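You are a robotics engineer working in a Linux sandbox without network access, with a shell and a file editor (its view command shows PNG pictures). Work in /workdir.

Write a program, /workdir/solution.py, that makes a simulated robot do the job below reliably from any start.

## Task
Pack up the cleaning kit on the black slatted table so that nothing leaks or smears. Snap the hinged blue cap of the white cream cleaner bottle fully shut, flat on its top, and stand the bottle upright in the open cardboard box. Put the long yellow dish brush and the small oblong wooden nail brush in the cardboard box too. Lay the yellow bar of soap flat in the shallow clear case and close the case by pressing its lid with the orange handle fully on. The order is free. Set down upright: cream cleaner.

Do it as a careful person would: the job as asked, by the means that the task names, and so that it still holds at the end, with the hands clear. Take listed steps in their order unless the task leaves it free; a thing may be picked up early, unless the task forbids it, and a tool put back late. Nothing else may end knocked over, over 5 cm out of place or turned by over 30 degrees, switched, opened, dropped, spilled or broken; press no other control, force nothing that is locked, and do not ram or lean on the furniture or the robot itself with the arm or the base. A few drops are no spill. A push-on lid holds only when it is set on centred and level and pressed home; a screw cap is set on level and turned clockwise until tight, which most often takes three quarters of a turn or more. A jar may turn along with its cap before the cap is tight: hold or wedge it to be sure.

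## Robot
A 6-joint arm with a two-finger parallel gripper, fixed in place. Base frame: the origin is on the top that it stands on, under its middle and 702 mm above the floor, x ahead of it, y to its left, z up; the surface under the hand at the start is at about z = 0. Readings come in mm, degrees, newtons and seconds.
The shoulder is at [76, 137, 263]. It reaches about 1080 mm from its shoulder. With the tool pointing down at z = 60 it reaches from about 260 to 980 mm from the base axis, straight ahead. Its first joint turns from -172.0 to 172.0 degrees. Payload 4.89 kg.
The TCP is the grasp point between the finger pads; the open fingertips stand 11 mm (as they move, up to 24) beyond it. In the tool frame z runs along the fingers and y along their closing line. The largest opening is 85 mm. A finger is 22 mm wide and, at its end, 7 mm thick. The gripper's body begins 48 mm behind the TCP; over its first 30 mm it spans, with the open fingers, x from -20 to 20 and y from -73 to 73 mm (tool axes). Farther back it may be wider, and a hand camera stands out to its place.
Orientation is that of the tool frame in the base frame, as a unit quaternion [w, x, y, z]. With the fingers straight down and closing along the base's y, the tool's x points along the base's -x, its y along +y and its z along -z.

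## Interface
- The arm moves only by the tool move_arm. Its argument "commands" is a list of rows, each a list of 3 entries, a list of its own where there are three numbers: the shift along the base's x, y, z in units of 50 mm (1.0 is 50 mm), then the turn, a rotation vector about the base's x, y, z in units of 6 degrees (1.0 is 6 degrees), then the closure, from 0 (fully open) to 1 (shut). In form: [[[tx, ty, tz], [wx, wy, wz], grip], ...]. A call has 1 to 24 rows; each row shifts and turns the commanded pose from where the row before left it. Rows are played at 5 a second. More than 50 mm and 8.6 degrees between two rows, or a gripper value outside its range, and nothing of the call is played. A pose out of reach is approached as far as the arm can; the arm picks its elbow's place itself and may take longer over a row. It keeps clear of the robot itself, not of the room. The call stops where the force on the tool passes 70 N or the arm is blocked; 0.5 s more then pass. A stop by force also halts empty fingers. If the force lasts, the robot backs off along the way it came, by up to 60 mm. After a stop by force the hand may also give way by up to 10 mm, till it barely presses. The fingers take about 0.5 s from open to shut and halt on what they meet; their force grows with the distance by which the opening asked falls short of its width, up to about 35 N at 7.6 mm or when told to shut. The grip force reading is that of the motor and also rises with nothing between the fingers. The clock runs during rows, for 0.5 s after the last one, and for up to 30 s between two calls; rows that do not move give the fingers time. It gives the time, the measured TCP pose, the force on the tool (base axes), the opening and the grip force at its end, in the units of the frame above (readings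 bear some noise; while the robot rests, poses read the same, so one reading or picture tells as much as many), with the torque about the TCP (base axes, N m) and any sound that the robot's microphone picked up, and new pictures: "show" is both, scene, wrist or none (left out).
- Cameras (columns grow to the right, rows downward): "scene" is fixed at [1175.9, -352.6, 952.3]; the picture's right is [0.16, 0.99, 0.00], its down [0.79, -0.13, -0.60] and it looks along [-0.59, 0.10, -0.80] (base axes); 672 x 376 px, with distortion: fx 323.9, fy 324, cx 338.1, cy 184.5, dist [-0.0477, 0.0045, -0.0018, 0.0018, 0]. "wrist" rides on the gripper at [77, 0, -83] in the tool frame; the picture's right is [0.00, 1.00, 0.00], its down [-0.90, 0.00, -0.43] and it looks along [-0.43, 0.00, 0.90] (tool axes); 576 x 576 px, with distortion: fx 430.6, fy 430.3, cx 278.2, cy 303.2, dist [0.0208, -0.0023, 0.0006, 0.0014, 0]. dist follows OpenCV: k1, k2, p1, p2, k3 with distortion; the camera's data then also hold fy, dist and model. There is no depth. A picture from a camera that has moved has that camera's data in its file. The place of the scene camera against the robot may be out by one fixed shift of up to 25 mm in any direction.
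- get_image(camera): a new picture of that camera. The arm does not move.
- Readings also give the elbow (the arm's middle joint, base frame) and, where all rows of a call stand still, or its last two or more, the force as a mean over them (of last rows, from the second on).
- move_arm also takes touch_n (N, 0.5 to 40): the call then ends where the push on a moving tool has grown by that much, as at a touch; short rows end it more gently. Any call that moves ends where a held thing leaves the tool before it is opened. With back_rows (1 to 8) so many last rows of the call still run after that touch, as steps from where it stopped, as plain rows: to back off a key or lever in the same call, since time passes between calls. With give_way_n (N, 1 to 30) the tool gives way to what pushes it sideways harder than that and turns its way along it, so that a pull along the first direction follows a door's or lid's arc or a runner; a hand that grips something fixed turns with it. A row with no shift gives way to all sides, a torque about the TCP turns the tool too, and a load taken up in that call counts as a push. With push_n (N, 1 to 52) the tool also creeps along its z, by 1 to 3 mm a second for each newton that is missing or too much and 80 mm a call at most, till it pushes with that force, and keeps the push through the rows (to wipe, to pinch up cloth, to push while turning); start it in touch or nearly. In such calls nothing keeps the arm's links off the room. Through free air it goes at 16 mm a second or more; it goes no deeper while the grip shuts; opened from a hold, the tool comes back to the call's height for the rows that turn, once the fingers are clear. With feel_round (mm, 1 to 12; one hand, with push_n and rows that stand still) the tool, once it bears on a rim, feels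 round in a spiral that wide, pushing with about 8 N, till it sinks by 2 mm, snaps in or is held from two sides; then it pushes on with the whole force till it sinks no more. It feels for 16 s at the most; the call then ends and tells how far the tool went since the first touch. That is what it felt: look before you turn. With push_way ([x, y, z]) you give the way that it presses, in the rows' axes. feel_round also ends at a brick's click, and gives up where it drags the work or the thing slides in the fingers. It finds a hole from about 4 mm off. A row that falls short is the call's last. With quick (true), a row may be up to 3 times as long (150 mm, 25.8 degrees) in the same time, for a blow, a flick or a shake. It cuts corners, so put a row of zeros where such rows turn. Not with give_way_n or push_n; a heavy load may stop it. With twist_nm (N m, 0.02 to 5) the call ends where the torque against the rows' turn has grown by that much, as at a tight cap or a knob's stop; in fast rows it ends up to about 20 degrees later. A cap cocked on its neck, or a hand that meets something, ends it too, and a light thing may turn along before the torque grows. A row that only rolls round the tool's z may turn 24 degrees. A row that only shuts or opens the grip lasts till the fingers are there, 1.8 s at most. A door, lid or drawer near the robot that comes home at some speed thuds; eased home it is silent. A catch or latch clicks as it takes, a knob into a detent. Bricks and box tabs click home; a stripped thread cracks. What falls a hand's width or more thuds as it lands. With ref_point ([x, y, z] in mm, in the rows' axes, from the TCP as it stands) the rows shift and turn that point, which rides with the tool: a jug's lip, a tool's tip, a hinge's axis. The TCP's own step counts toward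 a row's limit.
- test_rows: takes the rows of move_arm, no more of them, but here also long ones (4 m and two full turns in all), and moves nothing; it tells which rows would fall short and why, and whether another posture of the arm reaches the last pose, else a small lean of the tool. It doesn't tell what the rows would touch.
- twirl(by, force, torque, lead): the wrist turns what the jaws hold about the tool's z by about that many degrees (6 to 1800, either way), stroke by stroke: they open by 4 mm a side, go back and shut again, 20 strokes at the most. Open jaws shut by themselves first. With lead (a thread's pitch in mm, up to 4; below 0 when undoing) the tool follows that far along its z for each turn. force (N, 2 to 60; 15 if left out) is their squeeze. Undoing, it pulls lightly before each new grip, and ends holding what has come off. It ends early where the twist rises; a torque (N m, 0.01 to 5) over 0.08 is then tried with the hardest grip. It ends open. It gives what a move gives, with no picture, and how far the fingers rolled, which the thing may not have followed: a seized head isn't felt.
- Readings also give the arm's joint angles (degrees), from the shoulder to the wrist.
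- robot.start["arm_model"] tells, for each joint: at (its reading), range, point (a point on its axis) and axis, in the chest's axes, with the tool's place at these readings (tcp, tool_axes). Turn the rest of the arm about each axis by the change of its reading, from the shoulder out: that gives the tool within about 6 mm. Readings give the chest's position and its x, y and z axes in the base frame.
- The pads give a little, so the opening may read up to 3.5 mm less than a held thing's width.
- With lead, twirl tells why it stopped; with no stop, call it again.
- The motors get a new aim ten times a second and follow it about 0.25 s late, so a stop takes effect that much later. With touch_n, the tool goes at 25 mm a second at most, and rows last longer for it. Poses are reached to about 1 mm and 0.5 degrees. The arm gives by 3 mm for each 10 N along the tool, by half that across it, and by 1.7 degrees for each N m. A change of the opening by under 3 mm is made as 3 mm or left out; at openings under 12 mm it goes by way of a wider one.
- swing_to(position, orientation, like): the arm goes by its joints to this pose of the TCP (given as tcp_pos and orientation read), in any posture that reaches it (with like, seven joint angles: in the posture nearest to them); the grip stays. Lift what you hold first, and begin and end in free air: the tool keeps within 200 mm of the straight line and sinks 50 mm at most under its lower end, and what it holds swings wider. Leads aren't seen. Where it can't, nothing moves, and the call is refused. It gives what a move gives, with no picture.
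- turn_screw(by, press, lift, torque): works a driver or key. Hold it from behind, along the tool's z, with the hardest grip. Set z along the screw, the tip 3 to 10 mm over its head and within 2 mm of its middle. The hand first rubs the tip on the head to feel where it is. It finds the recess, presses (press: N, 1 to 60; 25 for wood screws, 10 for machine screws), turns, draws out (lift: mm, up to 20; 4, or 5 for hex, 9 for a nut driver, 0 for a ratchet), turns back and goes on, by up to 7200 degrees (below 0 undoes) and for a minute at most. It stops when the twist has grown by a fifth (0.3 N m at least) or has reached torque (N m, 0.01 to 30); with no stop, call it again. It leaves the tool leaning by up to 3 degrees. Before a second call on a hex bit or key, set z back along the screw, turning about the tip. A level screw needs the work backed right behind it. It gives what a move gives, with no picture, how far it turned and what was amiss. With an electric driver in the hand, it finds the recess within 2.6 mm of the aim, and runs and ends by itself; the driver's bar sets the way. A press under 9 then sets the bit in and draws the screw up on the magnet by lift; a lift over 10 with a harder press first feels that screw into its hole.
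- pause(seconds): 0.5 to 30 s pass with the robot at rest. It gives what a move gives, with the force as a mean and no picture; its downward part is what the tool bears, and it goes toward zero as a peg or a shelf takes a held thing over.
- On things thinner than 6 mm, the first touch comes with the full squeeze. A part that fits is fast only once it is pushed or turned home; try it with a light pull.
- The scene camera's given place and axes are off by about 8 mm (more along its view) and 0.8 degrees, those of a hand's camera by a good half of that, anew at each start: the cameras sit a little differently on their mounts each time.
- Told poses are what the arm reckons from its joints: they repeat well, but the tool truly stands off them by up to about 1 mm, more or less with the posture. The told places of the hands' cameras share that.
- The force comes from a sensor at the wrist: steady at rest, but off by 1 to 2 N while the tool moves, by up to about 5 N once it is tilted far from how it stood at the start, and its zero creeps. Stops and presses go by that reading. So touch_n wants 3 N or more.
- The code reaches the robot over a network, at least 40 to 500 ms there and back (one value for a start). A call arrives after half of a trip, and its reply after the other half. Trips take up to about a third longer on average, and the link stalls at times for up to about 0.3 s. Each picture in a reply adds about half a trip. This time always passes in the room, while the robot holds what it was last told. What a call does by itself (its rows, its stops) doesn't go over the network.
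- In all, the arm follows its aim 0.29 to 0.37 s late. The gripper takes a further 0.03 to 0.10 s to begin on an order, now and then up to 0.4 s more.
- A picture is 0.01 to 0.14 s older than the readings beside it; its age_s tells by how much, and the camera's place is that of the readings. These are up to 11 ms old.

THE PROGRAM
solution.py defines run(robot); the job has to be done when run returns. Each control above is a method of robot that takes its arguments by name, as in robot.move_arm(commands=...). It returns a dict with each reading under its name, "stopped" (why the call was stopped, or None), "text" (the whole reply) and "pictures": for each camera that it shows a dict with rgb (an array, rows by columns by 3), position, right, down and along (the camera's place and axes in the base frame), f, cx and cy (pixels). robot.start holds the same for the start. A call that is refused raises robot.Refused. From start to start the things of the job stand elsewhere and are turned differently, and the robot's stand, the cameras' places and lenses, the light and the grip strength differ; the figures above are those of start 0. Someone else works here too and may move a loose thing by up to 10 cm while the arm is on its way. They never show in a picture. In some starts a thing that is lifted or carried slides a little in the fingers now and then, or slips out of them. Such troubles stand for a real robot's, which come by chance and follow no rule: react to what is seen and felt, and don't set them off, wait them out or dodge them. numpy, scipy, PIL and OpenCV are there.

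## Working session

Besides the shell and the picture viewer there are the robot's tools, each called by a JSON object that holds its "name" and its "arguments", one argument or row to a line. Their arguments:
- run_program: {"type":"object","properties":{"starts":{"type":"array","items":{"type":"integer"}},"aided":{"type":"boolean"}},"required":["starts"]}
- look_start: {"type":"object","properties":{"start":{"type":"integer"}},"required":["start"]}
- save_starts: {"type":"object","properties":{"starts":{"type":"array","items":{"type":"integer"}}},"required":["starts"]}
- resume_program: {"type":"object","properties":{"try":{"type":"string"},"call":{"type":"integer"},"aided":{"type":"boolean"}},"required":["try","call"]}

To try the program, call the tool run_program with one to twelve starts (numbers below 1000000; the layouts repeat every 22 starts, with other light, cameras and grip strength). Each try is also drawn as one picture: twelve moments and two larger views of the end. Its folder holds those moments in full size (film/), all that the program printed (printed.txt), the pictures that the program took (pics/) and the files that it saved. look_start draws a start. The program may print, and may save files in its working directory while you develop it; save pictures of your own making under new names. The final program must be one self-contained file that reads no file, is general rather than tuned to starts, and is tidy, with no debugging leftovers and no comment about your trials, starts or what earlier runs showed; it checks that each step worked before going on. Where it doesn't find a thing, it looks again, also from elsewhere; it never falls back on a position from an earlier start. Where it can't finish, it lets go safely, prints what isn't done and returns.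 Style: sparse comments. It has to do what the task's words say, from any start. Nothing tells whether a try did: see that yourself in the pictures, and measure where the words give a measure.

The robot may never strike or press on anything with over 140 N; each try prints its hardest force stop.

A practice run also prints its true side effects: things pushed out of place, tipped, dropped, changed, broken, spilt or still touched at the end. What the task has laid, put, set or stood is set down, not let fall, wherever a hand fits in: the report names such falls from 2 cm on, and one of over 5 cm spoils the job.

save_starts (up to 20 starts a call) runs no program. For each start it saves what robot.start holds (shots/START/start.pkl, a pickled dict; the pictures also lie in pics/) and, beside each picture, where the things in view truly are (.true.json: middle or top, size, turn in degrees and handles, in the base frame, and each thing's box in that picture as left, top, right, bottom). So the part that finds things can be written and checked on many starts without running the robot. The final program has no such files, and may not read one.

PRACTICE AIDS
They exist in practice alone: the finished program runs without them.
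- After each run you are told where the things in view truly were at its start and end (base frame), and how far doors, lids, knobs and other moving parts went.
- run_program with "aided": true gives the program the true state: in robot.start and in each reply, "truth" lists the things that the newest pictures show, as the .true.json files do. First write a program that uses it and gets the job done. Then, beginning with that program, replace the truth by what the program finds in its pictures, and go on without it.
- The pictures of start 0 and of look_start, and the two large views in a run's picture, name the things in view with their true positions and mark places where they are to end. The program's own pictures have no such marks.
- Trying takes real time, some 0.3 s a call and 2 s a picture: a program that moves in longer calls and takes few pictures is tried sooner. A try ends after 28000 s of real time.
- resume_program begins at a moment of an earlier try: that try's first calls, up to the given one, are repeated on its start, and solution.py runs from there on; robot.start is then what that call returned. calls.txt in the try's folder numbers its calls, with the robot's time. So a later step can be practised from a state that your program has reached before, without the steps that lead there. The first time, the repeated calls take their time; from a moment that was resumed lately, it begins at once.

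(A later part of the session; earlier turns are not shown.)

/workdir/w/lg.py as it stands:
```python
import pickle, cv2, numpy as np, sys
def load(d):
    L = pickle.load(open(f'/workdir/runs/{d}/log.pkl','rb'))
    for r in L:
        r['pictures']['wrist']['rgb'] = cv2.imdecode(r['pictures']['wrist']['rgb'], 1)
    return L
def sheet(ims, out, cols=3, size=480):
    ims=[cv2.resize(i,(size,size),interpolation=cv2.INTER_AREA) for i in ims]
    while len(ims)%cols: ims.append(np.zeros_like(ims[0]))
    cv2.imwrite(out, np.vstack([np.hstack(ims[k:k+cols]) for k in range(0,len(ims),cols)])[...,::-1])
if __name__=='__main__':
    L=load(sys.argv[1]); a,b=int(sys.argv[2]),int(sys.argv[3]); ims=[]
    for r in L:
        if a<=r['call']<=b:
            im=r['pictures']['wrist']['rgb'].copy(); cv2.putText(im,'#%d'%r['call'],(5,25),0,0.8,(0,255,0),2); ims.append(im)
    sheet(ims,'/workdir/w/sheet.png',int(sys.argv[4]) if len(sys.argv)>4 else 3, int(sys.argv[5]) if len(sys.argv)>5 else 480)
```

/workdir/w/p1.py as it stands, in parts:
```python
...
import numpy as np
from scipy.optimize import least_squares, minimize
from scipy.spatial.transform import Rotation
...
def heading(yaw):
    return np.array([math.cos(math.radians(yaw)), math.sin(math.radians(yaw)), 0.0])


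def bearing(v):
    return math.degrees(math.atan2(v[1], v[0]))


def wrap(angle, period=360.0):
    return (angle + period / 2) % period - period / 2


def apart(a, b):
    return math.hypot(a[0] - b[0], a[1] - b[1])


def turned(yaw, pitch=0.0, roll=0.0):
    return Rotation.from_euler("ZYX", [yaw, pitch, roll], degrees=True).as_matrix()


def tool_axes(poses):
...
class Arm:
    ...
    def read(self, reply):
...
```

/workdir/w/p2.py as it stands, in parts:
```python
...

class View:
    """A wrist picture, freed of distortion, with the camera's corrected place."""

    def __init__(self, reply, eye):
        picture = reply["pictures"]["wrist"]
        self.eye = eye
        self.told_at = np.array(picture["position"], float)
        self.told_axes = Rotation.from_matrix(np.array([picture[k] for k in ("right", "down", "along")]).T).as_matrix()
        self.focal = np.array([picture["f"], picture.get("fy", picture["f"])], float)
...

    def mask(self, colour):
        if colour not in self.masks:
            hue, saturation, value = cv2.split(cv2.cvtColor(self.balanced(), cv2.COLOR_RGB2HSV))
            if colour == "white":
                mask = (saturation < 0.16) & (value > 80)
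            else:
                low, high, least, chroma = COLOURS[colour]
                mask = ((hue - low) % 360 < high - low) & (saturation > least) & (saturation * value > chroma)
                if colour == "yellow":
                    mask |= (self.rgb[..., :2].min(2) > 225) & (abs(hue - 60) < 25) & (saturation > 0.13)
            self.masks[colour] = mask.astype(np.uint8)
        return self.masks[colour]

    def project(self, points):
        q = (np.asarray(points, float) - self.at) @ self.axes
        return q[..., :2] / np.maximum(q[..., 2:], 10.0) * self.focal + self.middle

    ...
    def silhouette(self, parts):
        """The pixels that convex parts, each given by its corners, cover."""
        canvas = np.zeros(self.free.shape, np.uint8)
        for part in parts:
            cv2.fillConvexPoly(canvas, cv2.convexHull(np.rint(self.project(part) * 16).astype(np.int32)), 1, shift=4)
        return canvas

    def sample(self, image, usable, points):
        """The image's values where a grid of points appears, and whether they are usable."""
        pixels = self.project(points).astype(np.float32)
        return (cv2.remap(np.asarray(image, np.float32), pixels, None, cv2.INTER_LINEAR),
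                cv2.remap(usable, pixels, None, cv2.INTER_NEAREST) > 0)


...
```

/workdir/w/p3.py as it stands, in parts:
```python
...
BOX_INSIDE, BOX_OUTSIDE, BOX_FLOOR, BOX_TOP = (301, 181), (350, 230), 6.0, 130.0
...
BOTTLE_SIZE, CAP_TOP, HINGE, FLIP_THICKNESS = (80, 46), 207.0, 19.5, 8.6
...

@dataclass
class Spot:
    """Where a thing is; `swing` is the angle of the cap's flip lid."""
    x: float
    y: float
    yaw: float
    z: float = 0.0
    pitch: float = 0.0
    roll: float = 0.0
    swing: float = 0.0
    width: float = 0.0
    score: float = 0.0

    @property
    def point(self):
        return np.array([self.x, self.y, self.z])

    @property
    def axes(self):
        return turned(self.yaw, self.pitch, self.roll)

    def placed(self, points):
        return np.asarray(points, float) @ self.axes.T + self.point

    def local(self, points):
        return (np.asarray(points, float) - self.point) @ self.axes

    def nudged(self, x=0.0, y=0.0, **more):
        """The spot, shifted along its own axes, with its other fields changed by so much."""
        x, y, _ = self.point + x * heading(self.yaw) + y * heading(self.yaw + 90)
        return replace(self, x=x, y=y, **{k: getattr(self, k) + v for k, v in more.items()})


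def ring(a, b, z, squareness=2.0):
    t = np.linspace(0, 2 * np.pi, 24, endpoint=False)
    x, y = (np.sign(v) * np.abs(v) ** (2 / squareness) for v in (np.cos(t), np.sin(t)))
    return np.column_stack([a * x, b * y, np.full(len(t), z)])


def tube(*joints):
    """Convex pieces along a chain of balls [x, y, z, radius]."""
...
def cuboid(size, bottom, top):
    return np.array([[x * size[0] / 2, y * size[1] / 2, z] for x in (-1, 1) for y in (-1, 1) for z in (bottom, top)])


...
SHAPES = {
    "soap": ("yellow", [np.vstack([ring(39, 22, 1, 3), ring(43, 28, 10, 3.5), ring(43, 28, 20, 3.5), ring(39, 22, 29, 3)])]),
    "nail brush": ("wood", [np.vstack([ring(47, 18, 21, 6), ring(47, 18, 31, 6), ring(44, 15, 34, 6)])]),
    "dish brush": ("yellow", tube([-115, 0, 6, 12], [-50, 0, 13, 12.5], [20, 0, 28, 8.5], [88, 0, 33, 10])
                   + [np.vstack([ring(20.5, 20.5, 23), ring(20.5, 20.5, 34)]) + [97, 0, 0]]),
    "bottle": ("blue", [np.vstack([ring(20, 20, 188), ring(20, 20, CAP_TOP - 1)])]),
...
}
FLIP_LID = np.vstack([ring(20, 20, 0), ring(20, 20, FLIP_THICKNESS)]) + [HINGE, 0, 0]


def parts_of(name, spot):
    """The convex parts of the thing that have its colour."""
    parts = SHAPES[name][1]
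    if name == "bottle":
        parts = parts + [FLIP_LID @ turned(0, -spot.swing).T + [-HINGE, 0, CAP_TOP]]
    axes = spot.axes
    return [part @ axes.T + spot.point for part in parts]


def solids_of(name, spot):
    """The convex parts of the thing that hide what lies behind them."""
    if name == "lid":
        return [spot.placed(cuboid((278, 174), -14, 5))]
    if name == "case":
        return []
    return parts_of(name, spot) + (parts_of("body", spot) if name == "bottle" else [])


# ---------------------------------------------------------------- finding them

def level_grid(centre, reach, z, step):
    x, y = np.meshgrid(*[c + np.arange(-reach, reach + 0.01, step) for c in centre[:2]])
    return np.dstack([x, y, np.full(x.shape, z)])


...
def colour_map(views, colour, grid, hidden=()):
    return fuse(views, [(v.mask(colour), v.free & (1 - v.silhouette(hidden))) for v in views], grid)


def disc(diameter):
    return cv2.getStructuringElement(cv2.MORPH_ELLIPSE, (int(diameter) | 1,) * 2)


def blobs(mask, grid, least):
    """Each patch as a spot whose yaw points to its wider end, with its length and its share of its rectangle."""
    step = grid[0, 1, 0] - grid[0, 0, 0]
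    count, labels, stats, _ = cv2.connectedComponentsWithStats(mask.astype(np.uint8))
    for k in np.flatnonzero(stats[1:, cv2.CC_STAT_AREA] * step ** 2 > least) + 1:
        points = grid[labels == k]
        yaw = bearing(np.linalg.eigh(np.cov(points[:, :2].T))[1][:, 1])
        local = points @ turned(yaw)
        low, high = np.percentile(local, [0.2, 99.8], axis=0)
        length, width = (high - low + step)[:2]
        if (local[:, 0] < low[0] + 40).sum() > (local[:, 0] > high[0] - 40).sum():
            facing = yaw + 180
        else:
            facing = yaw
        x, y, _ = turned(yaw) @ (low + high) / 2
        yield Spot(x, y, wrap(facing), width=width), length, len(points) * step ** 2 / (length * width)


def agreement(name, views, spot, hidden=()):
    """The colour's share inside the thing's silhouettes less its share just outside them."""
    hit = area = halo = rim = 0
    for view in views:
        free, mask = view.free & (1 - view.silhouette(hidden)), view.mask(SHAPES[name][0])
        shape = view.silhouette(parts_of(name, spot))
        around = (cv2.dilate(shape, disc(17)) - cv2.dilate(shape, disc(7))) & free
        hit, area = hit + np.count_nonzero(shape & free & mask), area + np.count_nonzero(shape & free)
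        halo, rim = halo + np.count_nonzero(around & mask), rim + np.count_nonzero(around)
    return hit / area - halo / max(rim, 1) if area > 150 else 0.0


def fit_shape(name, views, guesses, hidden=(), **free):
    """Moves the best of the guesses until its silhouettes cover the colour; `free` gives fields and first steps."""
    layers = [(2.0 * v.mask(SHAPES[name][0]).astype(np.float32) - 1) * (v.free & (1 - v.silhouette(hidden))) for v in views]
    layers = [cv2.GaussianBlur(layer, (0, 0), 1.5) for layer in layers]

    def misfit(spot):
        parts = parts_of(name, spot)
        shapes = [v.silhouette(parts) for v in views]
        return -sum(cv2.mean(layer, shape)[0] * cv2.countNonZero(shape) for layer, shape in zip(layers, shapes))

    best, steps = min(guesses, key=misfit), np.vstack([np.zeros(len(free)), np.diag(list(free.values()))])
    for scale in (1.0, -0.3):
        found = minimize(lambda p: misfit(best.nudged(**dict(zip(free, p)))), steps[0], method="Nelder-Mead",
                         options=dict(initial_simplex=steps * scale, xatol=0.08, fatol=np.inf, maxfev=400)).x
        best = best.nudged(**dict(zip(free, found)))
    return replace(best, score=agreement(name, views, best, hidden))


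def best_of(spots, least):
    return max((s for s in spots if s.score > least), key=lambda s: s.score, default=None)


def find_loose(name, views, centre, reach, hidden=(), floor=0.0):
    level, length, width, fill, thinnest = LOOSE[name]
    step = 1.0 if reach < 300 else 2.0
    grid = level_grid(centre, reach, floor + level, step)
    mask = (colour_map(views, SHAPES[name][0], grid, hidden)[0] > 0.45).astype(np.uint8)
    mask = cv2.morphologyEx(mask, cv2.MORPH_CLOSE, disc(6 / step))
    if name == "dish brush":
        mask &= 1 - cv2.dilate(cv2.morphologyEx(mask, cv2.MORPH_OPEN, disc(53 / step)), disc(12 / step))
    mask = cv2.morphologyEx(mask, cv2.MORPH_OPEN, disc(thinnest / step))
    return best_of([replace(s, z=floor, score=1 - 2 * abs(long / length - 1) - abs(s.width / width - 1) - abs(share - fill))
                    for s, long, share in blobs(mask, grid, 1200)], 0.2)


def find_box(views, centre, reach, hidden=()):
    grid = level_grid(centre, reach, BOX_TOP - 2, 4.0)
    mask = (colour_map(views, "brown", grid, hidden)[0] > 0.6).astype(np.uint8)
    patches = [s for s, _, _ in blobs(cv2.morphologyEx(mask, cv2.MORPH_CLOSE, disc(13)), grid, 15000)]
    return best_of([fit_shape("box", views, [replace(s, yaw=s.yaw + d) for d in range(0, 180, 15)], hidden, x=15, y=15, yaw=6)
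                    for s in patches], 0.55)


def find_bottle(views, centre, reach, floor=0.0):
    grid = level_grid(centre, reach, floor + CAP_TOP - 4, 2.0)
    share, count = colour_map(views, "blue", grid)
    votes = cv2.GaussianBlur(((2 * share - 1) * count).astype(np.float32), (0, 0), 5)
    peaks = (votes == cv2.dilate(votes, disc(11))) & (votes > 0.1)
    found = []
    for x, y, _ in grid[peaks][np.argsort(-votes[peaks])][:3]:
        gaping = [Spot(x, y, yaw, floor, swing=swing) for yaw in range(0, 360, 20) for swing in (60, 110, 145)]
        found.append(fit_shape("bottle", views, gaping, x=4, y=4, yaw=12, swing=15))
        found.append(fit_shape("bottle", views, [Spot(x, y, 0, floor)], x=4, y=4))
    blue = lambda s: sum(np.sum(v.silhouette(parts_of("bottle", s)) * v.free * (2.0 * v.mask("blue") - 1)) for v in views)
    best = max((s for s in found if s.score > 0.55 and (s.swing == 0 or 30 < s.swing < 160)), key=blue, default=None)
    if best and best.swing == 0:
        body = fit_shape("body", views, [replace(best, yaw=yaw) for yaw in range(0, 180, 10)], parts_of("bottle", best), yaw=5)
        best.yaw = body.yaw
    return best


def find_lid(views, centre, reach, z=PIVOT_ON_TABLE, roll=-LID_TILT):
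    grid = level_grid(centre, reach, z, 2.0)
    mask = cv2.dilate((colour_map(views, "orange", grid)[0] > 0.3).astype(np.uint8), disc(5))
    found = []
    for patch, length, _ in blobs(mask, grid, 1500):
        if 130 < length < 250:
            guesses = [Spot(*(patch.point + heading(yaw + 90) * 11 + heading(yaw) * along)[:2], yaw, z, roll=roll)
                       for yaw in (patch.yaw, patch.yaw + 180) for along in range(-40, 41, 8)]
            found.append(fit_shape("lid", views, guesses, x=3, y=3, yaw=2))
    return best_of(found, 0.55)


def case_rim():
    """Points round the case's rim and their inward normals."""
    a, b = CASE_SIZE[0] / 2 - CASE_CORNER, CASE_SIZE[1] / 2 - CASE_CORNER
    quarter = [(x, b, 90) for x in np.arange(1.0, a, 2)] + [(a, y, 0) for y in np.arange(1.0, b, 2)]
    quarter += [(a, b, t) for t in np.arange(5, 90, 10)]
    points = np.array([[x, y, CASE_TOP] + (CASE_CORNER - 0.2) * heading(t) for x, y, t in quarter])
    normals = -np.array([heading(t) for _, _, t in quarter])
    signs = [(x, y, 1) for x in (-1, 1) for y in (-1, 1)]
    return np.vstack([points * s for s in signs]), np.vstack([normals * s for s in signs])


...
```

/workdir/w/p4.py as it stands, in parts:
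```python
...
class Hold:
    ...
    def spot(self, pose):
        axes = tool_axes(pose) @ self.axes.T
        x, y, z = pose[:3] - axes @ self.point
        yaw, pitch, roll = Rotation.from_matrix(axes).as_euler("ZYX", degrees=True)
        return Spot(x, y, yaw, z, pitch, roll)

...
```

```bash
cd /workdir; python w/lg.py 016_start2 162 199 4 380; sed -n 190,195p runs/016_start2/calls.txt; sed -n 176,181p runs/016_start5/calls.txt; python - <<'E'
import sys; sys.path.insert(0,'/workdir/w'); import lg
for r in lg.load('016_start2'):
    if 160<r['call']<200: print(r['call'], r['tcp_pos'], r['opening'], r['grasp_force'], r['T']['cream cleaner']['centre'], r['T']['cream cleaner']['tilt'])
print(r['T']['cream cleaner']); print(r['T']['dish brush']); print(r['T']['nail brush']); print(r['T']['bar of soap']); print(r['T']['clear case lid']); print(r['T']['case handle'])
E
```

```text
190 556.5 s move_arm
191 557.5 s move_arm
192 560.0 s move_arm
193 561.5 s move_arm
194 563.2 s move_arm
195 564.3 s move_arm
176 615.3 s move_arm
177 616.3 s move_arm
178 618.6 s move_arm
179 623.4 s move_arm
180 624.9 s move_arm
181 627.1 s move_arm
162 [473.0, 27.2, 222.8] 75.2 0.0 [473.0, 26.0, 103.0] 0
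165 [473.8, 26.9, 209.9] 39.5 39.3 [474.0, 27.0, 103.0] 0
167 [519.9, -383.8, 374.9] 39.5 39.7 [520.0, -383.0, 268.0] 0
171 [473.2, 26.5, 305.9] 39.5 39.0 [474.0, 27.0, 199.0] 0
176 [473.3, 26.5, 305.3] 53.6 0.1 [474.0, 28.0, 103.0] 0
180 [481.1, -452.0, 392.7] 84.7 0.1 [474.0, 28.0, 103.0] 0
182 [467.1, 60.0, 339.5] 84.7 0.0 [474.0, 28.0, 103.0] 0
184 [473.7, 28.3, 304.6] 74.9 0.0 [474.0, 28.0, 103.0] 0
188 [473.5, 28.7, 223.6] 74.9 0.1 [474.0, 28.0, 103.0] 0
191 [473.4, 28.0, 209.0] 39.5 39.5 [474.0, 28.0, 103.0] 0
197 [479.3, -452.8, 393.2] 85.1 0.1 [384.0, -79.0, 39.0] 90
199 [465.5, 59.9, 339.6] 85.1 0.0 [384.0, -79.0, 39.0] 90
{'name': 'cream cleaner', 'centre': [384.0, -79.0, 39.0], 'size': [80.0, 46.0, 205.0], 'yaw': 139.0, 'tilt': 90, 'foot_top_z': [-3.0, 82.0]}
{'name': 'dish brush', 'centre': [451.0, -442.0, 26.0], 'size': [250.0, 50.0, 39.0], 'yaw': -119.0, 'tilt': 4, 'foot_top_z': [4.0, 47.0], 'handles': [[482.0, -385.0, 19.0]]}
{'name': 'nail brush', 'centre': [367.0, -505.0, 24.0], 'size': [95.0, 36.0, 34.0], 'yaw': 48.0, 'tilt': 90, 'foot_top_z': [6.0, 42.0]}
{'name': 'bar of soap', 'centre': [470.0, -266.0, 15.0], 'size': [87.0, 57.0, 30.0], 'yaw': 124.0, 'tilt': 0, 'foot_top_z': [0.0, 30.0]}
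{'name': 'clear case lid', 'centre': [565.0, -580.0, 7.0], 'size': [274.0, 168.0, 26.0], 'yaw': -45.0, 'tilt': 4, 'foot_top_z': [-13.0, 26.0]}
{'name': 'case handle', 'centre': [555.0, -591.0, 15.0], 'handles': [[549.0, -597.0, 16.0]], 'moves': 'turns', 'axis': [-0.71, 0.71, 0.0], 'pivot': [567.0, -579.0, 14.0], 'now': -0.0, 'shut_open': [0.0, 180.0]}
```

View /workdir/w/sheet.png

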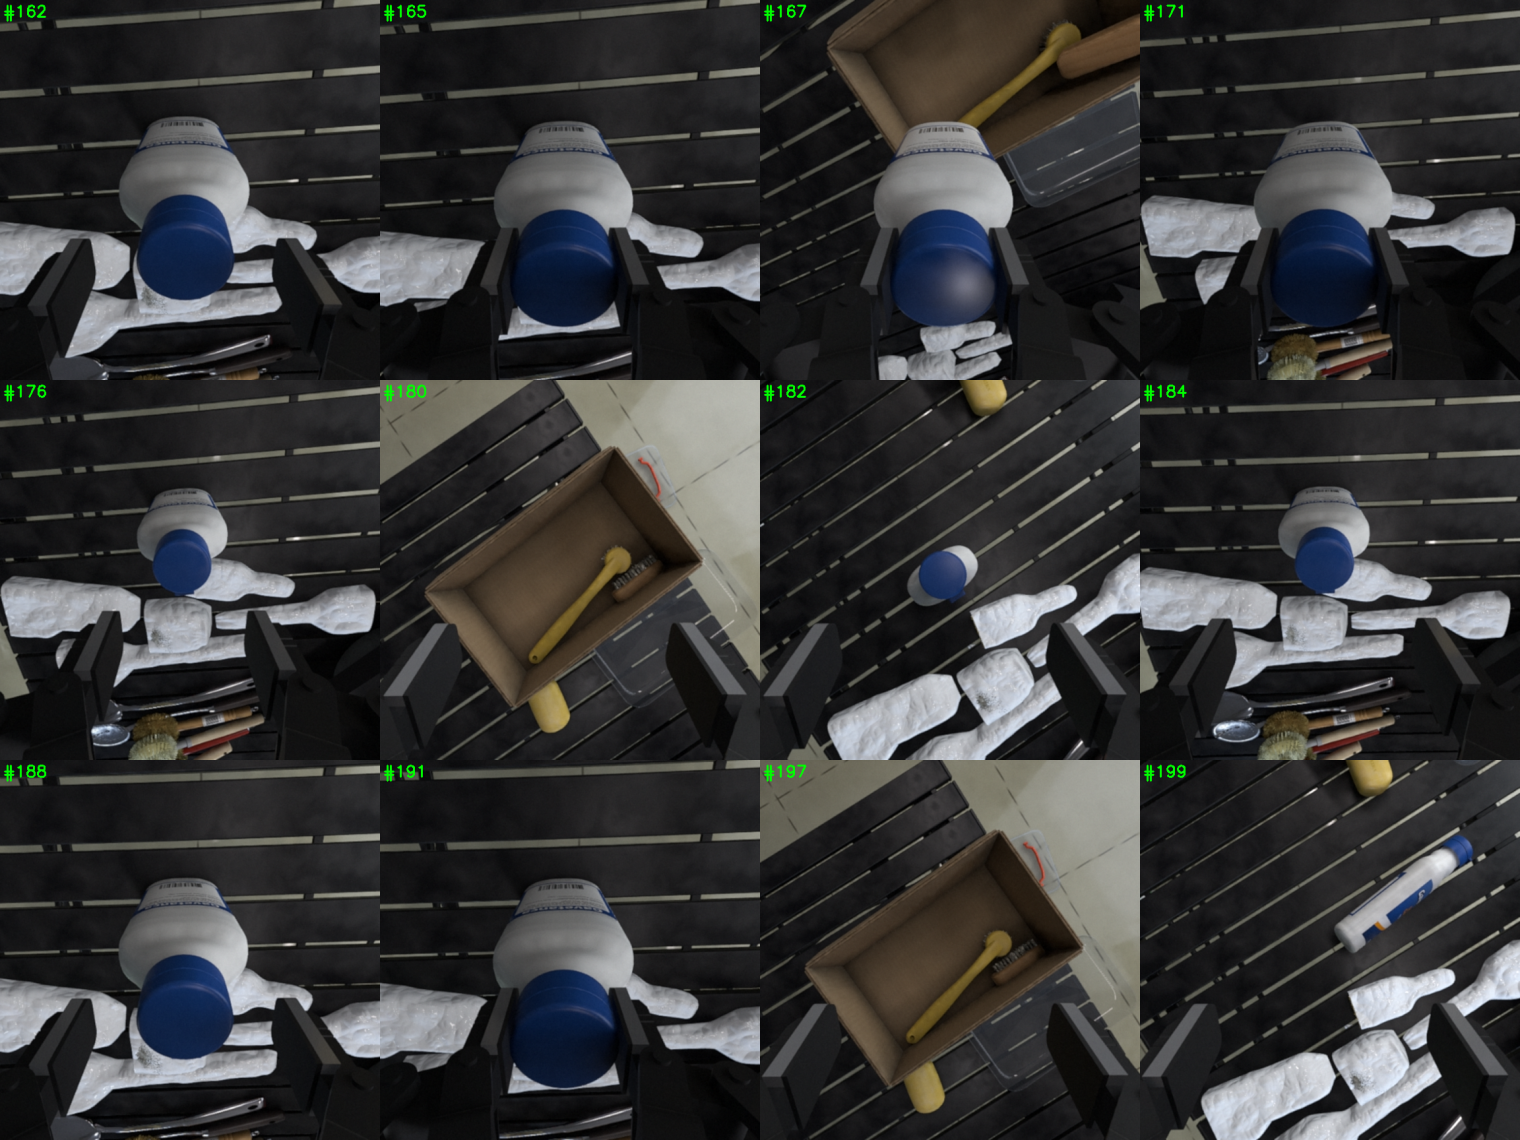

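```bash
cd /workdir; cat > solution.py <<'E'
import numpy as np
def run(robot):
    def show(r,tag):
        t={x['name']:x for x in r.get('truth') or []}
        b=t.get('cream cleaner',{}); f=t.get('cream cleaner flip lid',{})
        print(tag, r['time_s'], r['tcp_pos'], r['opening'], r['grasp_force'], r['wrist_force'], b.get('centre'), b.get('tilt'), f.get('now'), r['stopped'])
    show(robot.start,'start')
    z=[0,0,0]
    for k in range(3):
        show(robot.move_arm(commands=[[z,z,1.0]]*2),'rest')
    for k in range(8):
        r=robot.move_arm(commands=[[[0,0,0.2],z,1.0]]*2); show(r,'up')
        if r['stopped']: break
E
```

```text
(no output)
```

{"name": "resume_program", "arguments": {
  "try": "016_start2",
  "call": 192,
  "aided": true
}}

```text
start 2: the program ran to its end; ended at 565 s after 4 calls; force stops 0; side effects: clear case lid on the floor; carton was pushed out of place; clear case was pushed out of place; cream cleaner was dropped, not set down; cream cleaner was let fall 7 cm into its place; picture: runs/019_start2/film.png
truly, at the start (base frame, mm): cream cleaner flip lid middle [494.0, 4.0, 224.0], turned to 110.0 degrees (shut 0.0, open 150.0); cream cleaner middle [473.0, 26.0, 103.0], turned -138.0 degrees; carton top [782.0, -41.0, 6.0], turned 134.0 degrees; dish brush middle [189.0, -276.0, 20.0], turned -82.0 degrees; dispatch carton middle [783.0, -37.0, 65.0], turned 134.0 degrees; nail brush middle [378.0, -526.0, 17.0], turned 47.0 degrees; bar of soap middle [477.0, -266.0, 15.0], turned 131.0 degrees; clear case top [714.0, -324.0, 4.0], turned -29.0 degrees; clear case middle [714.0, -324.0, 17.0], turned -29.0 degrees
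truly, at the end (base frame, mm): cream cleaner flip lid middle [475.0, 28.0, 210.0], turned to -0.0 degrees (shut 0.0, open 150.0); cream cleaner middle [475.0, 27.0, 103.0], turned -133.0 degrees; carton top [485.0, -483.0, 6.0], turned 48.0 degrees; dish brush middle [451.0, -442.0, 26.0], turned -119.0 degrees; dispatch carton middle [488.0, -484.0, 65.0], turned 48.0 degrees; nail brush middle [367.0, -505.0, 24.0], turned 48.0 degrees; bar of soap middle [470.0, -266.0, 15.0], turned 124.0 degrees; clear case top [297.0, -435.0, 4.0], turned -132.0 degrees; clear case middle [297.0, -435.0, 17.0], turned -132.0 degrees; flat brush sleeve middle [338.0, 55.0, 8.0]; laundry brush middle [363.0, 167.0, 36.0], turned 50.0 degrees; laundry brush sleeve middle [362.0, 165.0, 16.0]; shoe brush sleeve middle [498.0, 249.0, 12.0]; sauce ladle sleeve middle [236.0, 45.0, 7.0]; ladle sleeve middle [334.0, 231.0, 9.0]
truly, parts that move: cream cleaner flip lid turns from 0 (shut) to 150 (open) degrees: 110 at the start, -0 to 110 on the way, -0 at the end; case handle turns from 0 (shut) to 180 (open) degrees: -0 at the start, -0 to -0 on the way, -0 at the end
start 560.0 [473.2, 28.5, 269.1] 39.5 39.5 [-0.3, 0.3, -7.3] [473.0, 28.0, 163.0] 0 0.0 None
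rest 561.3 [473.3, 28.5, 269.0] 39.5 39.0 [-0.2, 0.1, -7.3] [473.0, 28.0, 163.0] 0 0.0 None
rest 562.6 [473.3, 28.5, 269.0] 39.5 39.5 [-0.2, 0.1, -7.2] [473.0, 28.0, 163.0] 0 0.0 None
rest 563.9 [473.3, 28.5, 268.9] 39.5 40.1 [-0.2, 0.2, -7.5] [473.0, 28.0, 163.0] 0 0.0 None
up 565.3 [473.8, 28.3, 289.0] 0.0 32.6 [0.0, 0.6, 0.4] [475.0, 27.0, 103.0] 0 -0.0 stopped in row 2: the held thing left the tool; the commanded pose is now the measured one
```

```bash
cd /workdir/w; cat > off.py <<'E'
import importlib.util, sys, glob, os, numpy as np, cv2, lg
src=''.join(open('/workdir/w/p%d.py'%k).read() for k in range(1,6))
import types
S=types.ModuleType('S'); sys.modules['S']=S; exec(compile(src,'S','exec'),S.__dict__)
N={'soap':'bar of soap','bottle':'cream cleaner','box':'dispatch carton','case':'clear case','lid':'clear case lid'}
def view(r):
    e=S.Eye(); e.mount=r['mount']; e.gain=r['gain']; return S.View(r,e)
def known(r): return {n:S.Spot(**d) for n,d in r['known'].items()}
def truth(r,n): return r['T'].get(N.get(n,n))
def dirs(pat): return [os.path.basename(os.path.dirname(p)) for p in sorted(glob.glob('/workdir/runs/%s/log.pkl'%pat))]
np.set_printoptions(precision=1,suppress=True,linewidth=200)
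E
cat > t2.py <<'E'
from off import *
ims=[]
for d in dirs('01[56]_*'):
    n=0
    for r in lg.load(d):
        K=known(r); t=truth(r,'nail brush')
        if 'box' in K and t and not r['held']:
            b=K['box']; v=view(r)
            if (abs(b.local(t['centre'])[:2])<[150,90]).all() and S.apart(v.at,b.point)<120 and v.at[2]>440 and n<2:
                x,y=np.meshgrid(np.arange(-160,160,1.),np.arange(-100,100,1.)); g=b.placed(np.dstack([x,y,0*x+30]))
                im=cv2.remap(v.rgb,v.project(g).astype(np.float32),None,cv2.INTER_LINEAR)
                ims.append(im); n+=1
                print(d,r['call'],v.at[2])
while len(ims)%4: ims.append(0*ims[0])
cv2.imwrite('sheet.png',cv2.resize(np.vstack([np.hstack(ims[k:k+4]) for k in range(0,len(ims),4)])[...,::-1],None,fx=1.2,fy=1.2))
E
python t2.py | tr '\n' ';'
```

```text
015_start0 96 492.7365443879766;016_start1 92 493.85911275320825;016_start2 80 495.9820072386557;016_start2 83 601.6611667854193;016_start3 99 506.1620369021757;016_start4 173 502.90752923694197;016_start5 183 500.93505730984623;016_start5 211 500.4501553691611;016_start6 80 499.96253704558677;016_start7 89 495.6526173432733;016_start7 104 495.87769250524224;016_start8 170 491.0700033970251;
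```

View /workdir/w/sheet.png

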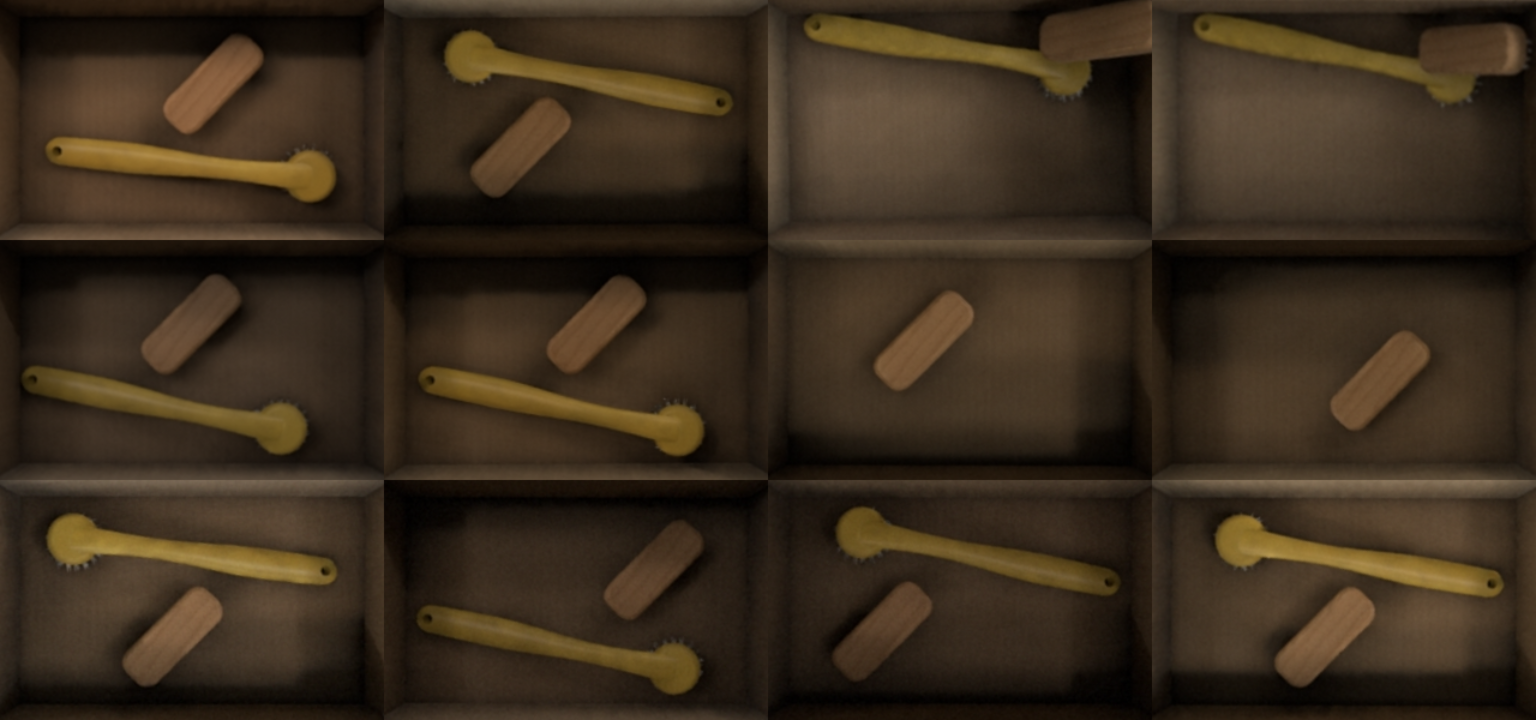

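```bash
cd /workdir/w; cat > t3.py <<'E'
from off import *
ims=[]
for d in dirs('01[56]_*'):
    if d.endswith('2'): continue
    n=0
    for r in lg.load(d):
        K=known(r)
        if r['held'] in ('dish brush','nail brush','bottle') and S.apart(r['tcp_pos'],K['box'].point)<130 and K[r['held']].z<180 and n<5:
            v=view(r); n+=1
            hid=[p for n_,s in K.items() if n_!='box' for p in S.solids_of(n_,s)]
            now=S.fit_shape('box',[v],[K['box']],hid,x=6,y=6)
            print(d,r['call'],r['held'],K['box'].local(now.point)[:2],'%.2f %.2f'%(now.score,S.agreement('box',[v],K['box'],hid)))
            if now.score<0.5 or S.apart(now.point,K['box'].point)>7:
                im=np.clip(v.rgb*1.6,0,255).astype(np.uint8); im[...,1]=np.where(v.mask('brown')>0,160,im[...,1]); im[...,2]=np.where(v.silhouette(hid)>0,255,im[...,2])
                cv2.drawContours(im,cv2.findContours(v.silhouette(S.parts_of('box',K['box'])),0,2)[0],-1,(255,0,0),2); ims.append(im)
lg.sheet(ims[::2][:8],'sheet.png',4,380)
E
python t3.py
```

```text
015_start0 29 dish brush [ 1.8 -0.2] 0.93 0.93
015_start0 68 nail brush [ 1.  -1.6] 0.99 0.93
015_start0 110 bottle [-0.9  0.7] 0.93 0.92
016_start1 43 dish brush [ 1.2 -2.1] 0.84 0.60
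016_start1 67 nail brush [-3.1 -1.4] 0.91 0.70
016_start1 108 bottle [-1.2  0.1] 0.88 0.89
016_start3 29 dish brush [56.7 -1.2] 0.91 0.94
016_start3 47 dish brush [8.3 1.9] 0.94 0.93
016_start3 71 nail brush [-0.8 -1.6] 0.97 0.95
016_start3 112 bottle [ 2.1 -3.5] 0.94 0.87
016_start4 43 dish brush [-19.8   0.3] 0.90 0.90
016_start4 61 dish brush [-48.8   0.9] 0.87 0.93
016_start4 79 dish brush [-45.4   0.3] 0.84 0.92
016_start4 121 dish brush [-1.1  0.3] 0.92 0.92
016_start4 145 nail brush [ 1.8 -0. ] 0.96 0.95
016_start5 27 dish brush [-53.5  -0.7] 0.91 0.94
016_start5 43 dish brush [54.3  1.2] 0.91 0.94
016_start5 47 dish brush [54.4  1.2] 0.91 0.93
016_start5 87 dish brush [-32.8  -0.9] 0.90 0.92
016_start5 105 dish brush [9.4 0.7] 0.89 0.88
016_start6 29 dish brush [8.1 0.9] 0.92 0.91
016_start6 51 nail brush [-3.   0.9] 0.98 0.92
016_start6 95 bottle [-2.5 -1.8] 0.90 0.70
016_start7 41 dish brush [-1.9 -0.1] 0.90 0.90
016_start7 62 nail brush [-0.2  1. ] 0.98 0.97
016_start7 118 bottle [-0.5  1.8] 0.94 0.89
016_start8 29 dish brush [ 9.2 -0.4] 0.93 0.93
016_start8 47 dish brush [12.4  0.6] 0.93 0.93
016_start8 65 dish brush [-46.3   0.9] 0.88 0.91
016_start8 106 dish brush [ 5.4 -0.4] 0.93 0.93
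016_start8 143 nail brush [-2.9  2.1] 0.97 0.73
```

View /workdir/w/sheet.png

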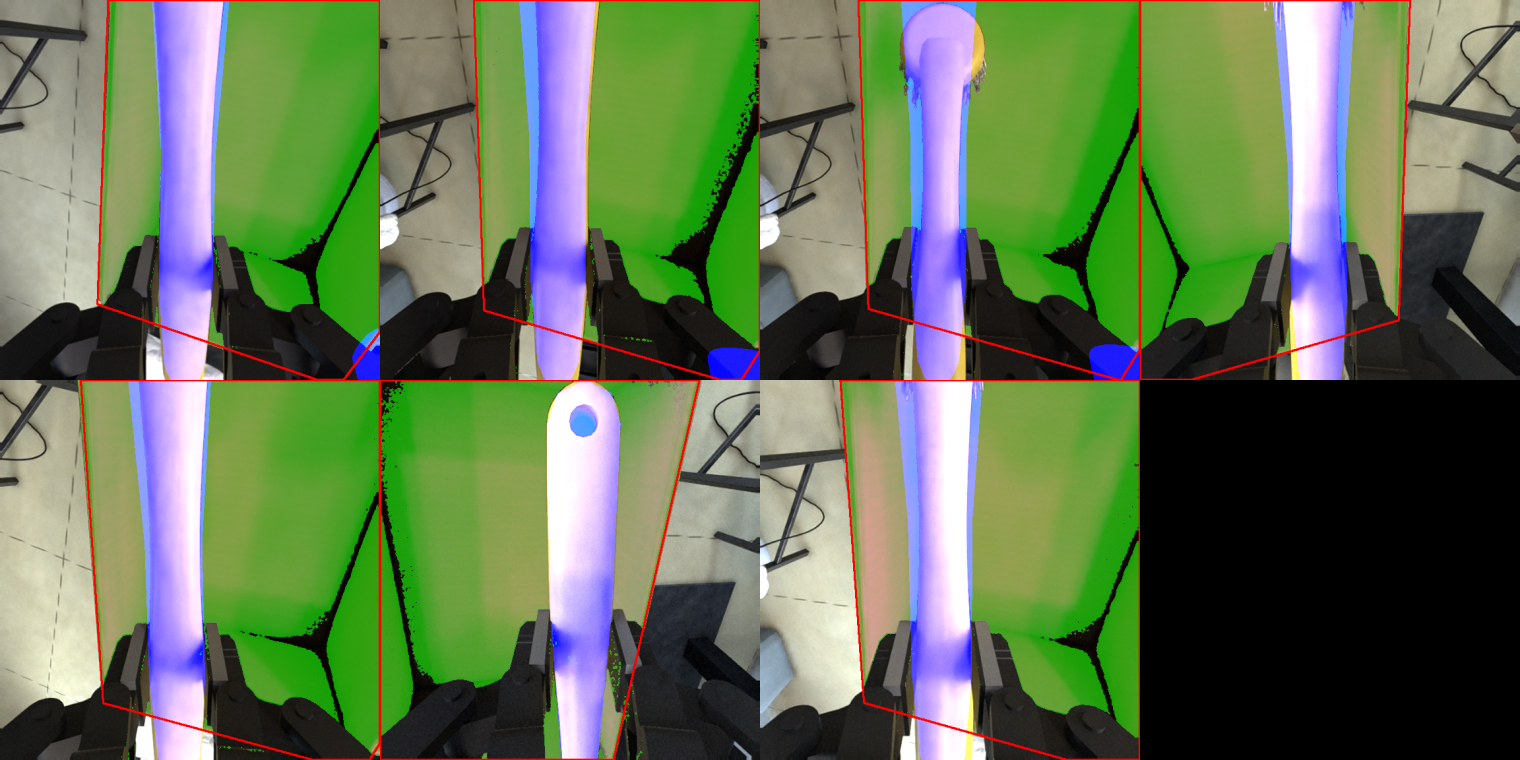

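```bash
cd /workdir/w; mkdir -p old; cp p?.py old/; python - <<'E'
s=open('p1.py').read()
s=s.replace('''def turned(yaw, pitch=0.0, roll=0.0):
    return Rotation.from_euler("ZYX", [yaw, pitch, roll], degrees=True).as_matrix()
''','''def turned(yaw, pitch=0.0, roll=0.0):
    (a, b, _), (c, d, _), (e, f, _) = heading(yaw), heading(pitch), heading(roll)
    return np.array([[a * c, a * d * f - b * e, a * d * e + b * f], [b * c, b * d * f + a * e, b * d * e - a * f], [-d, c * f, c * e]])
''')
open('p1.py','w').write(s)

s=open('p2.py').read()
s=s.replace('''                mask = (saturation < 0.16) & (value > 80)
''','''                mask = (saturation < 0.2) & (value > 70) | (self.mask("blue") > 0)
''')
s=s.replace('''(saturation > 0.13)
            self.masks''','''(saturation > 0.13)
                if colour == "wood":
                    mask &= value > 1.25 * self.surround(value, 55)
            self.masks''')
s=s.replace('''    def mask(self, colour):
''','''    def surround(self, image, width):
        """The image without the bright patches on the table that are narrower than `width`."""
        small = cv2.resize(image, None, fx=0.25, fy=0.25, interpolation=cv2.INTER_AREA)
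        small = cv2.morphologyEx(small, cv2.MORPH_OPEN, disc(0.25 * width * self.focal[0] / max(self.at[2] - 40, 80)))
        return cv2.resize(small, image.shape[::-1])

    def mask(self, colour):
''')
s=s.replace('''class View:''','''def disc(diameter):
    return cv2.getStructuringElement(cv2.MORPH_ELLIPSE, (int(diameter) | 1,) * 2)


class View:''')
s=s.replace('''    def sample(self, image''','''    def beside(self, hidden):
        return self.free & (1 - self.silhouette(hidden))

    def sample(self, image''')
open('p2.py','w').write(s)

s=open('p3.py').read()
a=s.index('@dataclass'); b=s.index('def ring(')
s=s[:a]+'''@dataclass
class Spot:
    """Where a thing is; `swing` is the angle of the cap's flip lid or of the lid's handle."""
    x: float
    y: float
    yaw: float
    z: float = 0.0
    pitch: float = 0.0
    roll: float = 0.0
    swing: float = 0.0
    score: float = 0.0

    @staticmethod
    def of(point, axes, swing=0.0):
        yaw = bearing(axes[:, 0])
        rest = turned(-yaw) @ axes
        return Spot(point[0], point[1], yaw, point[2], bearing([rest[0, 0], -rest[2, 0]]), bearing([rest[1, 1], -rest[1, 2]]), swing)

    @property
    def point(self):
        return np.array([self.x, self.y, self.z])

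    @property
    def axes(self):
        return turned(self.yaw, self.pitch, self.roll)

    @property
    def tilt(self):
        return math.degrees(math.acos(np.clip(self.axes[2, 2], -1, 1)))

    def placed(self, points):
        return np.asarray(points, float) @ self.axes.T + self.point

    def local(self, points):
        return (np.asarray(points, float) - self.point) @ self.axes

    def nudged(self, frame, x=0.0, y=0.0, z=0.0, yaw=0.0, pitch=0.0, roll=0.0, swing=0.0):
        """The spot, shifted along and turned about the axes of another."""
        axes = frame.axes
        turn = axes @ turned(yaw, pitch, roll) @ axes.T
        return Spot.of(frame.point + axes @ [x, y, z] + turn @ (self.point - frame.point), turn @ self.axes, self.swing + swing)


'''+s[b:]
a=s.index('def parts_of('); b=s.index('# ---------------------------------------------------------------- finding them')
s=s[:a]+'''def parts_of(name, spot):
    """The convex parts of the thing that have its colour."""
    parts = SHAPES[name][1]
    if name == "bottle":
        parts = parts + [FLIP_LID @ turned(0, -spot.swing).T + [-HINGE, 0, CAP_TOP]]
    axes = spot.axes @ turned(0, 0, -spot.swing * (name == "lid"))
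    return [part @ axes.T + spot.point for part in parts]


def solids_of(name, spot):
    """The convex parts of the thing that hide what lies behind them."""
    if name == "lid":
        return [spot.placed(cuboid((278, 174), -14, 5))]
    if name == "box":
        return [spot.placed(np.vstack([cuboid(size, 0, BOX_TOP + 2), cuboid(np.multiply(size, flap), 45, 45) + side * flare]) + side * middle)
                for side in (-1, 1) for size, flap, middle, flare in
                (((12, 196), (2, 1), np.array([154, 0, 0]), np.array([12, 0, 0])), ((316, 12), (1, 2), np.array([0, 94, 0]), np.array([0, 12, 0])))]
    if name == "case":
        return []
    return parts_of(name, spot) + (parts_of("body", spot) if name == "bottle" else [])


'''+s[b:]
s=s.replace('''def disc(diameter):
    return cv2.getStructuringElement(cv2.MORPH_ELLIPSE, (int(diameter) | 1,) * 2)


''','')
s=s.replace('v.free & (1 - v.silhouette(hidden))','v.beside(hidden)').replace('view.free & (1 - view.silhouette(hidden))','view.beside(hidden)')
s=s.replace("with its length and its share of its rectangle","with its length, width and share of its rectangle")
s=s.replace("yield Spot(x, y, wrap(facing), width=width), length, len","yield Spot(x, y, wrap(facing)), length, width, len")
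s=s.replace("abs(s.width / width - 1)","abs(wide / width - 1)").replace("for s, long, share in blobs","for s, long, wide, share in blobs")
s=s.replace("[s for s, _, _ in blobs(","[s for s, *_ in blobs(").replace("for patch, length, _ in blobs","for patch, length, *_ in blobs")
a=s.index('def fit_shape('); b=s.index('def best_of(')
s=s[:a]+'''def coverage(names, views, hidden=()):
    """A function of a spot: the pixels of the right colour less those of a wrong one within the shapes' silhouettes."""
    layers = {name: [cv2.GaussianBlur((2.0 * v.mask(SHAPES[name][0]).astype(np.float32) - 1) * v.beside(hidden), (0, 0), 1.5)
                     * (0.4 if name == "body" else 1.0) for v in views] for name in names}

    def covered(spot):
        total = 0.0
        for name in names:
            parts = parts_of(name, spot)
            for view, layer in zip(views, layers[name]):
                shape = view.silhouette(parts)
                total += cv2.mean(layer, shape)[0] * cv2.countNonZero(shape)
        return total

    return covered


def fit_shape(name, views, guesses, hidden=(), frame=None, also=(), **free):
    """Moves the best of the guesses until its silhouettes cover the colour; `free` gives the ways and first steps."""
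    covered = coverage((name, *also), views, hidden)
    best, steps = max(guesses, key=covered), np.vstack([np.zeros(len(free)), np.diag(list(free.values()))])
    frame = frame or Spot(best.x, best.y, best.yaw, best.z)
    for scale in (1.0, -0.3):
        found = minimize(lambda p: -covered(best.nudged(frame, **dict(zip(free, p)))), steps[0], method="Nelder-Mead",
                         options=dict(initial_simplex=steps * scale, xatol=0.08, fatol=np.inf, maxfev=400)).x
        best = best.nudged(frame, **dict(zip(free, found)))
    return replace(best, score=agreement(name, views, best, hidden))


'''+s[b:]
s=s.replace('''    blue = lambda s: sum(np.sum(v.silhouette(parts_of("bottle", s)) * v.free * (2.0 * v.mask("blue") - 1)) for v in views)
    best = max((s for s in found if s.score > 0.55 and (s.swing == 0 or 30 < s.swing < 160)), key=blue, default=None)
''','''    found = [s for s in found if s.score > 0.55 and (s.swing == 0 or 30 < s.swing < 160)]
    best = max(found, key=coverage(["bottle"], views), default=None)
''')
s=s.replace('''def case_rim():''','''def find_fallen(name, views, centre, reach, hidden=()):
    """The thing in any attitude: its shape is tried wherever the views agree on its colour."""
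    grids = np.array([level_grid(centre, reach, z, 4.0) for z in range(8, 220, 8)])
    share, count = colour_map(views, SHAPES[name][0], grids.reshape(-1, *grids.shape[2:]), hidden)
    votes = np.where((share > 0.6) & (count > 1), share ** 4, 0).reshape(grids.shape[:3])
    labels, count = ndimage.label(votes > 0, np.ones((3, 3, 3)))
    weights = np.bincount(labels.ravel(), votes.ravel(), count + 1)
    middle = np.vstack(parts_of(name, Spot(0, 0, 0))).mean(0)
    also, found = ("body",) * (name == "bottle"), []
    free = dict(x=8, y=5, z=8, yaw=8, pitch=8, **{"swing" if name == "lid" else "roll": 12})
    for k in [k for k in np.argsort(-weights)[:3] if weights[k] > max(8, 0.1 * weights.max())]:
        seed = np.average(grids[labels == k], 0, votes[labels == k] ** 3)
        for attitudes in ATTITUDES[name]:
            frames = [turned(yaw, pitch, roll) for yaw in range(0, 360, 12) for pitch, roll in attitudes]
            guesses = [Spot.of(seed - axes @ middle, axes) for axes in frames]
            found.append(fit_shape(name, views, guesses, hidden, Spot.of(seed, max(guesses, key=coverage((name, *also), views, hidden)).axes), also, **free))
    return max((s for s in found if s.score > 0.35), key=coverage((name, *also), views, hidden), default=None)


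def case_rim():''')
s=s.replace('''FLIP_LID = ''','''# pitches and rolls in which a fallen thing may lie, by kind
ATTITUDES = {"soap": [[(0, 0), (25, 0), (0, 30)], [(0, 75)]],
             "nail brush": [[(pitch, roll) for pitch in (0, -30, 30)] for roll in (0, 90, 180)],
             "dish brush": [[(pitch, roll) for pitch in (0, -20, 20, -40, 40)] for roll in (0, 90, 180, 270)],
             "bottle": [[(tilt, 0) for tilt in (0, 30, 60, 90)], [(0, tilt) for tilt in (30, 60, 90)]],
             "lid": [[(pitch, 0) for pitch in (0, -8, 8)]]}
FLIP_LID = ''')
open('p3.py','w').write(s)
s=open('p1.py').read()
s=s.replace("from scipy.optimize","from scipy import ndimage\nfrom scipy.optimize")
open('p1.py','w').write(s)
E
cat > t4.py <<'E'
from off import *
import time
for d in dirs('01[56]_*'):
    for r in lg.load(d):
        K=known(r); n=r['held']
        if n in ('lid','bottle'):
            v=view(r); w,x,y,z=r['orientation']; ax=S.Rotation.from_quat([x,y,z,w]).as_matrix(); fr=S.Spot.of(np.array(r['tcp_pos']),ax); t0=time.time()
            if n=='lid':
                now=S.fit_shape('lid',[v],[K[n]],frame=fr,x=3,y=1,z=2,yaw=1,pitch=2,swing=6); h=r['T']['case handle']
                print(d,r['call'],'fit',K[n].local(now.point),'true',K[n].local(h['pivot']),'yaw %.1f pitch %.1f swing %.1f s%.2f'%(S.wrap(now.yaw-K[n].yaw),now.pitch-K[n].pitch,now.swing,now.score),'h',h['now'],'t',truth(r,n)['tilt'],'%.1fs'%(time.time()-t0))
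            elif 0:
                now=S.fit_shape('bottle',[v],[K[n]],frame=fr,also=['body'],x=2,z=3,pitch=3)
                print(d,r['call'],'fit',K[n].local(now.placed([0,0,103])),'true',K[n].local(truth(r,n)['centre']),'tilt %.1f s%.2f'%(now.tilt,now.score),'t',truth(r,n)['tilt'])
E
python t4.py; sed -i 's/elif 0:/else:/; s/if n in (.lid.,.bottle.)/if n=="bottle"/' t4.py; python t4.py
```

```text
Traceback (most recent call last):
  File "/workdir/w/t4.py", line 5, in <module>
    K=known(r); n=r['held']
  File "/workdir/w/off.py", line 8, in known
    def known(r): return {n:S.Spot(**d) for n,d in r['known'].items()}
                            ~~~~~~^^^^^
TypeError: Spot.__init__() got an unexpected keyword argument 'width'
Traceback (most recent call last):
  File "/workdir/w/t4.py", line 5, in <module>
    K=known(r); n=r['held']
  File "/workdir/w/off.py", line 8, in known
    def known(r): return {n:S.Spot(**d) for n,d in r['known'].items()}
                            ~~~~~~^^^^^
TypeError: Spot.__init__() got an unexpected keyword argument 'width'
```

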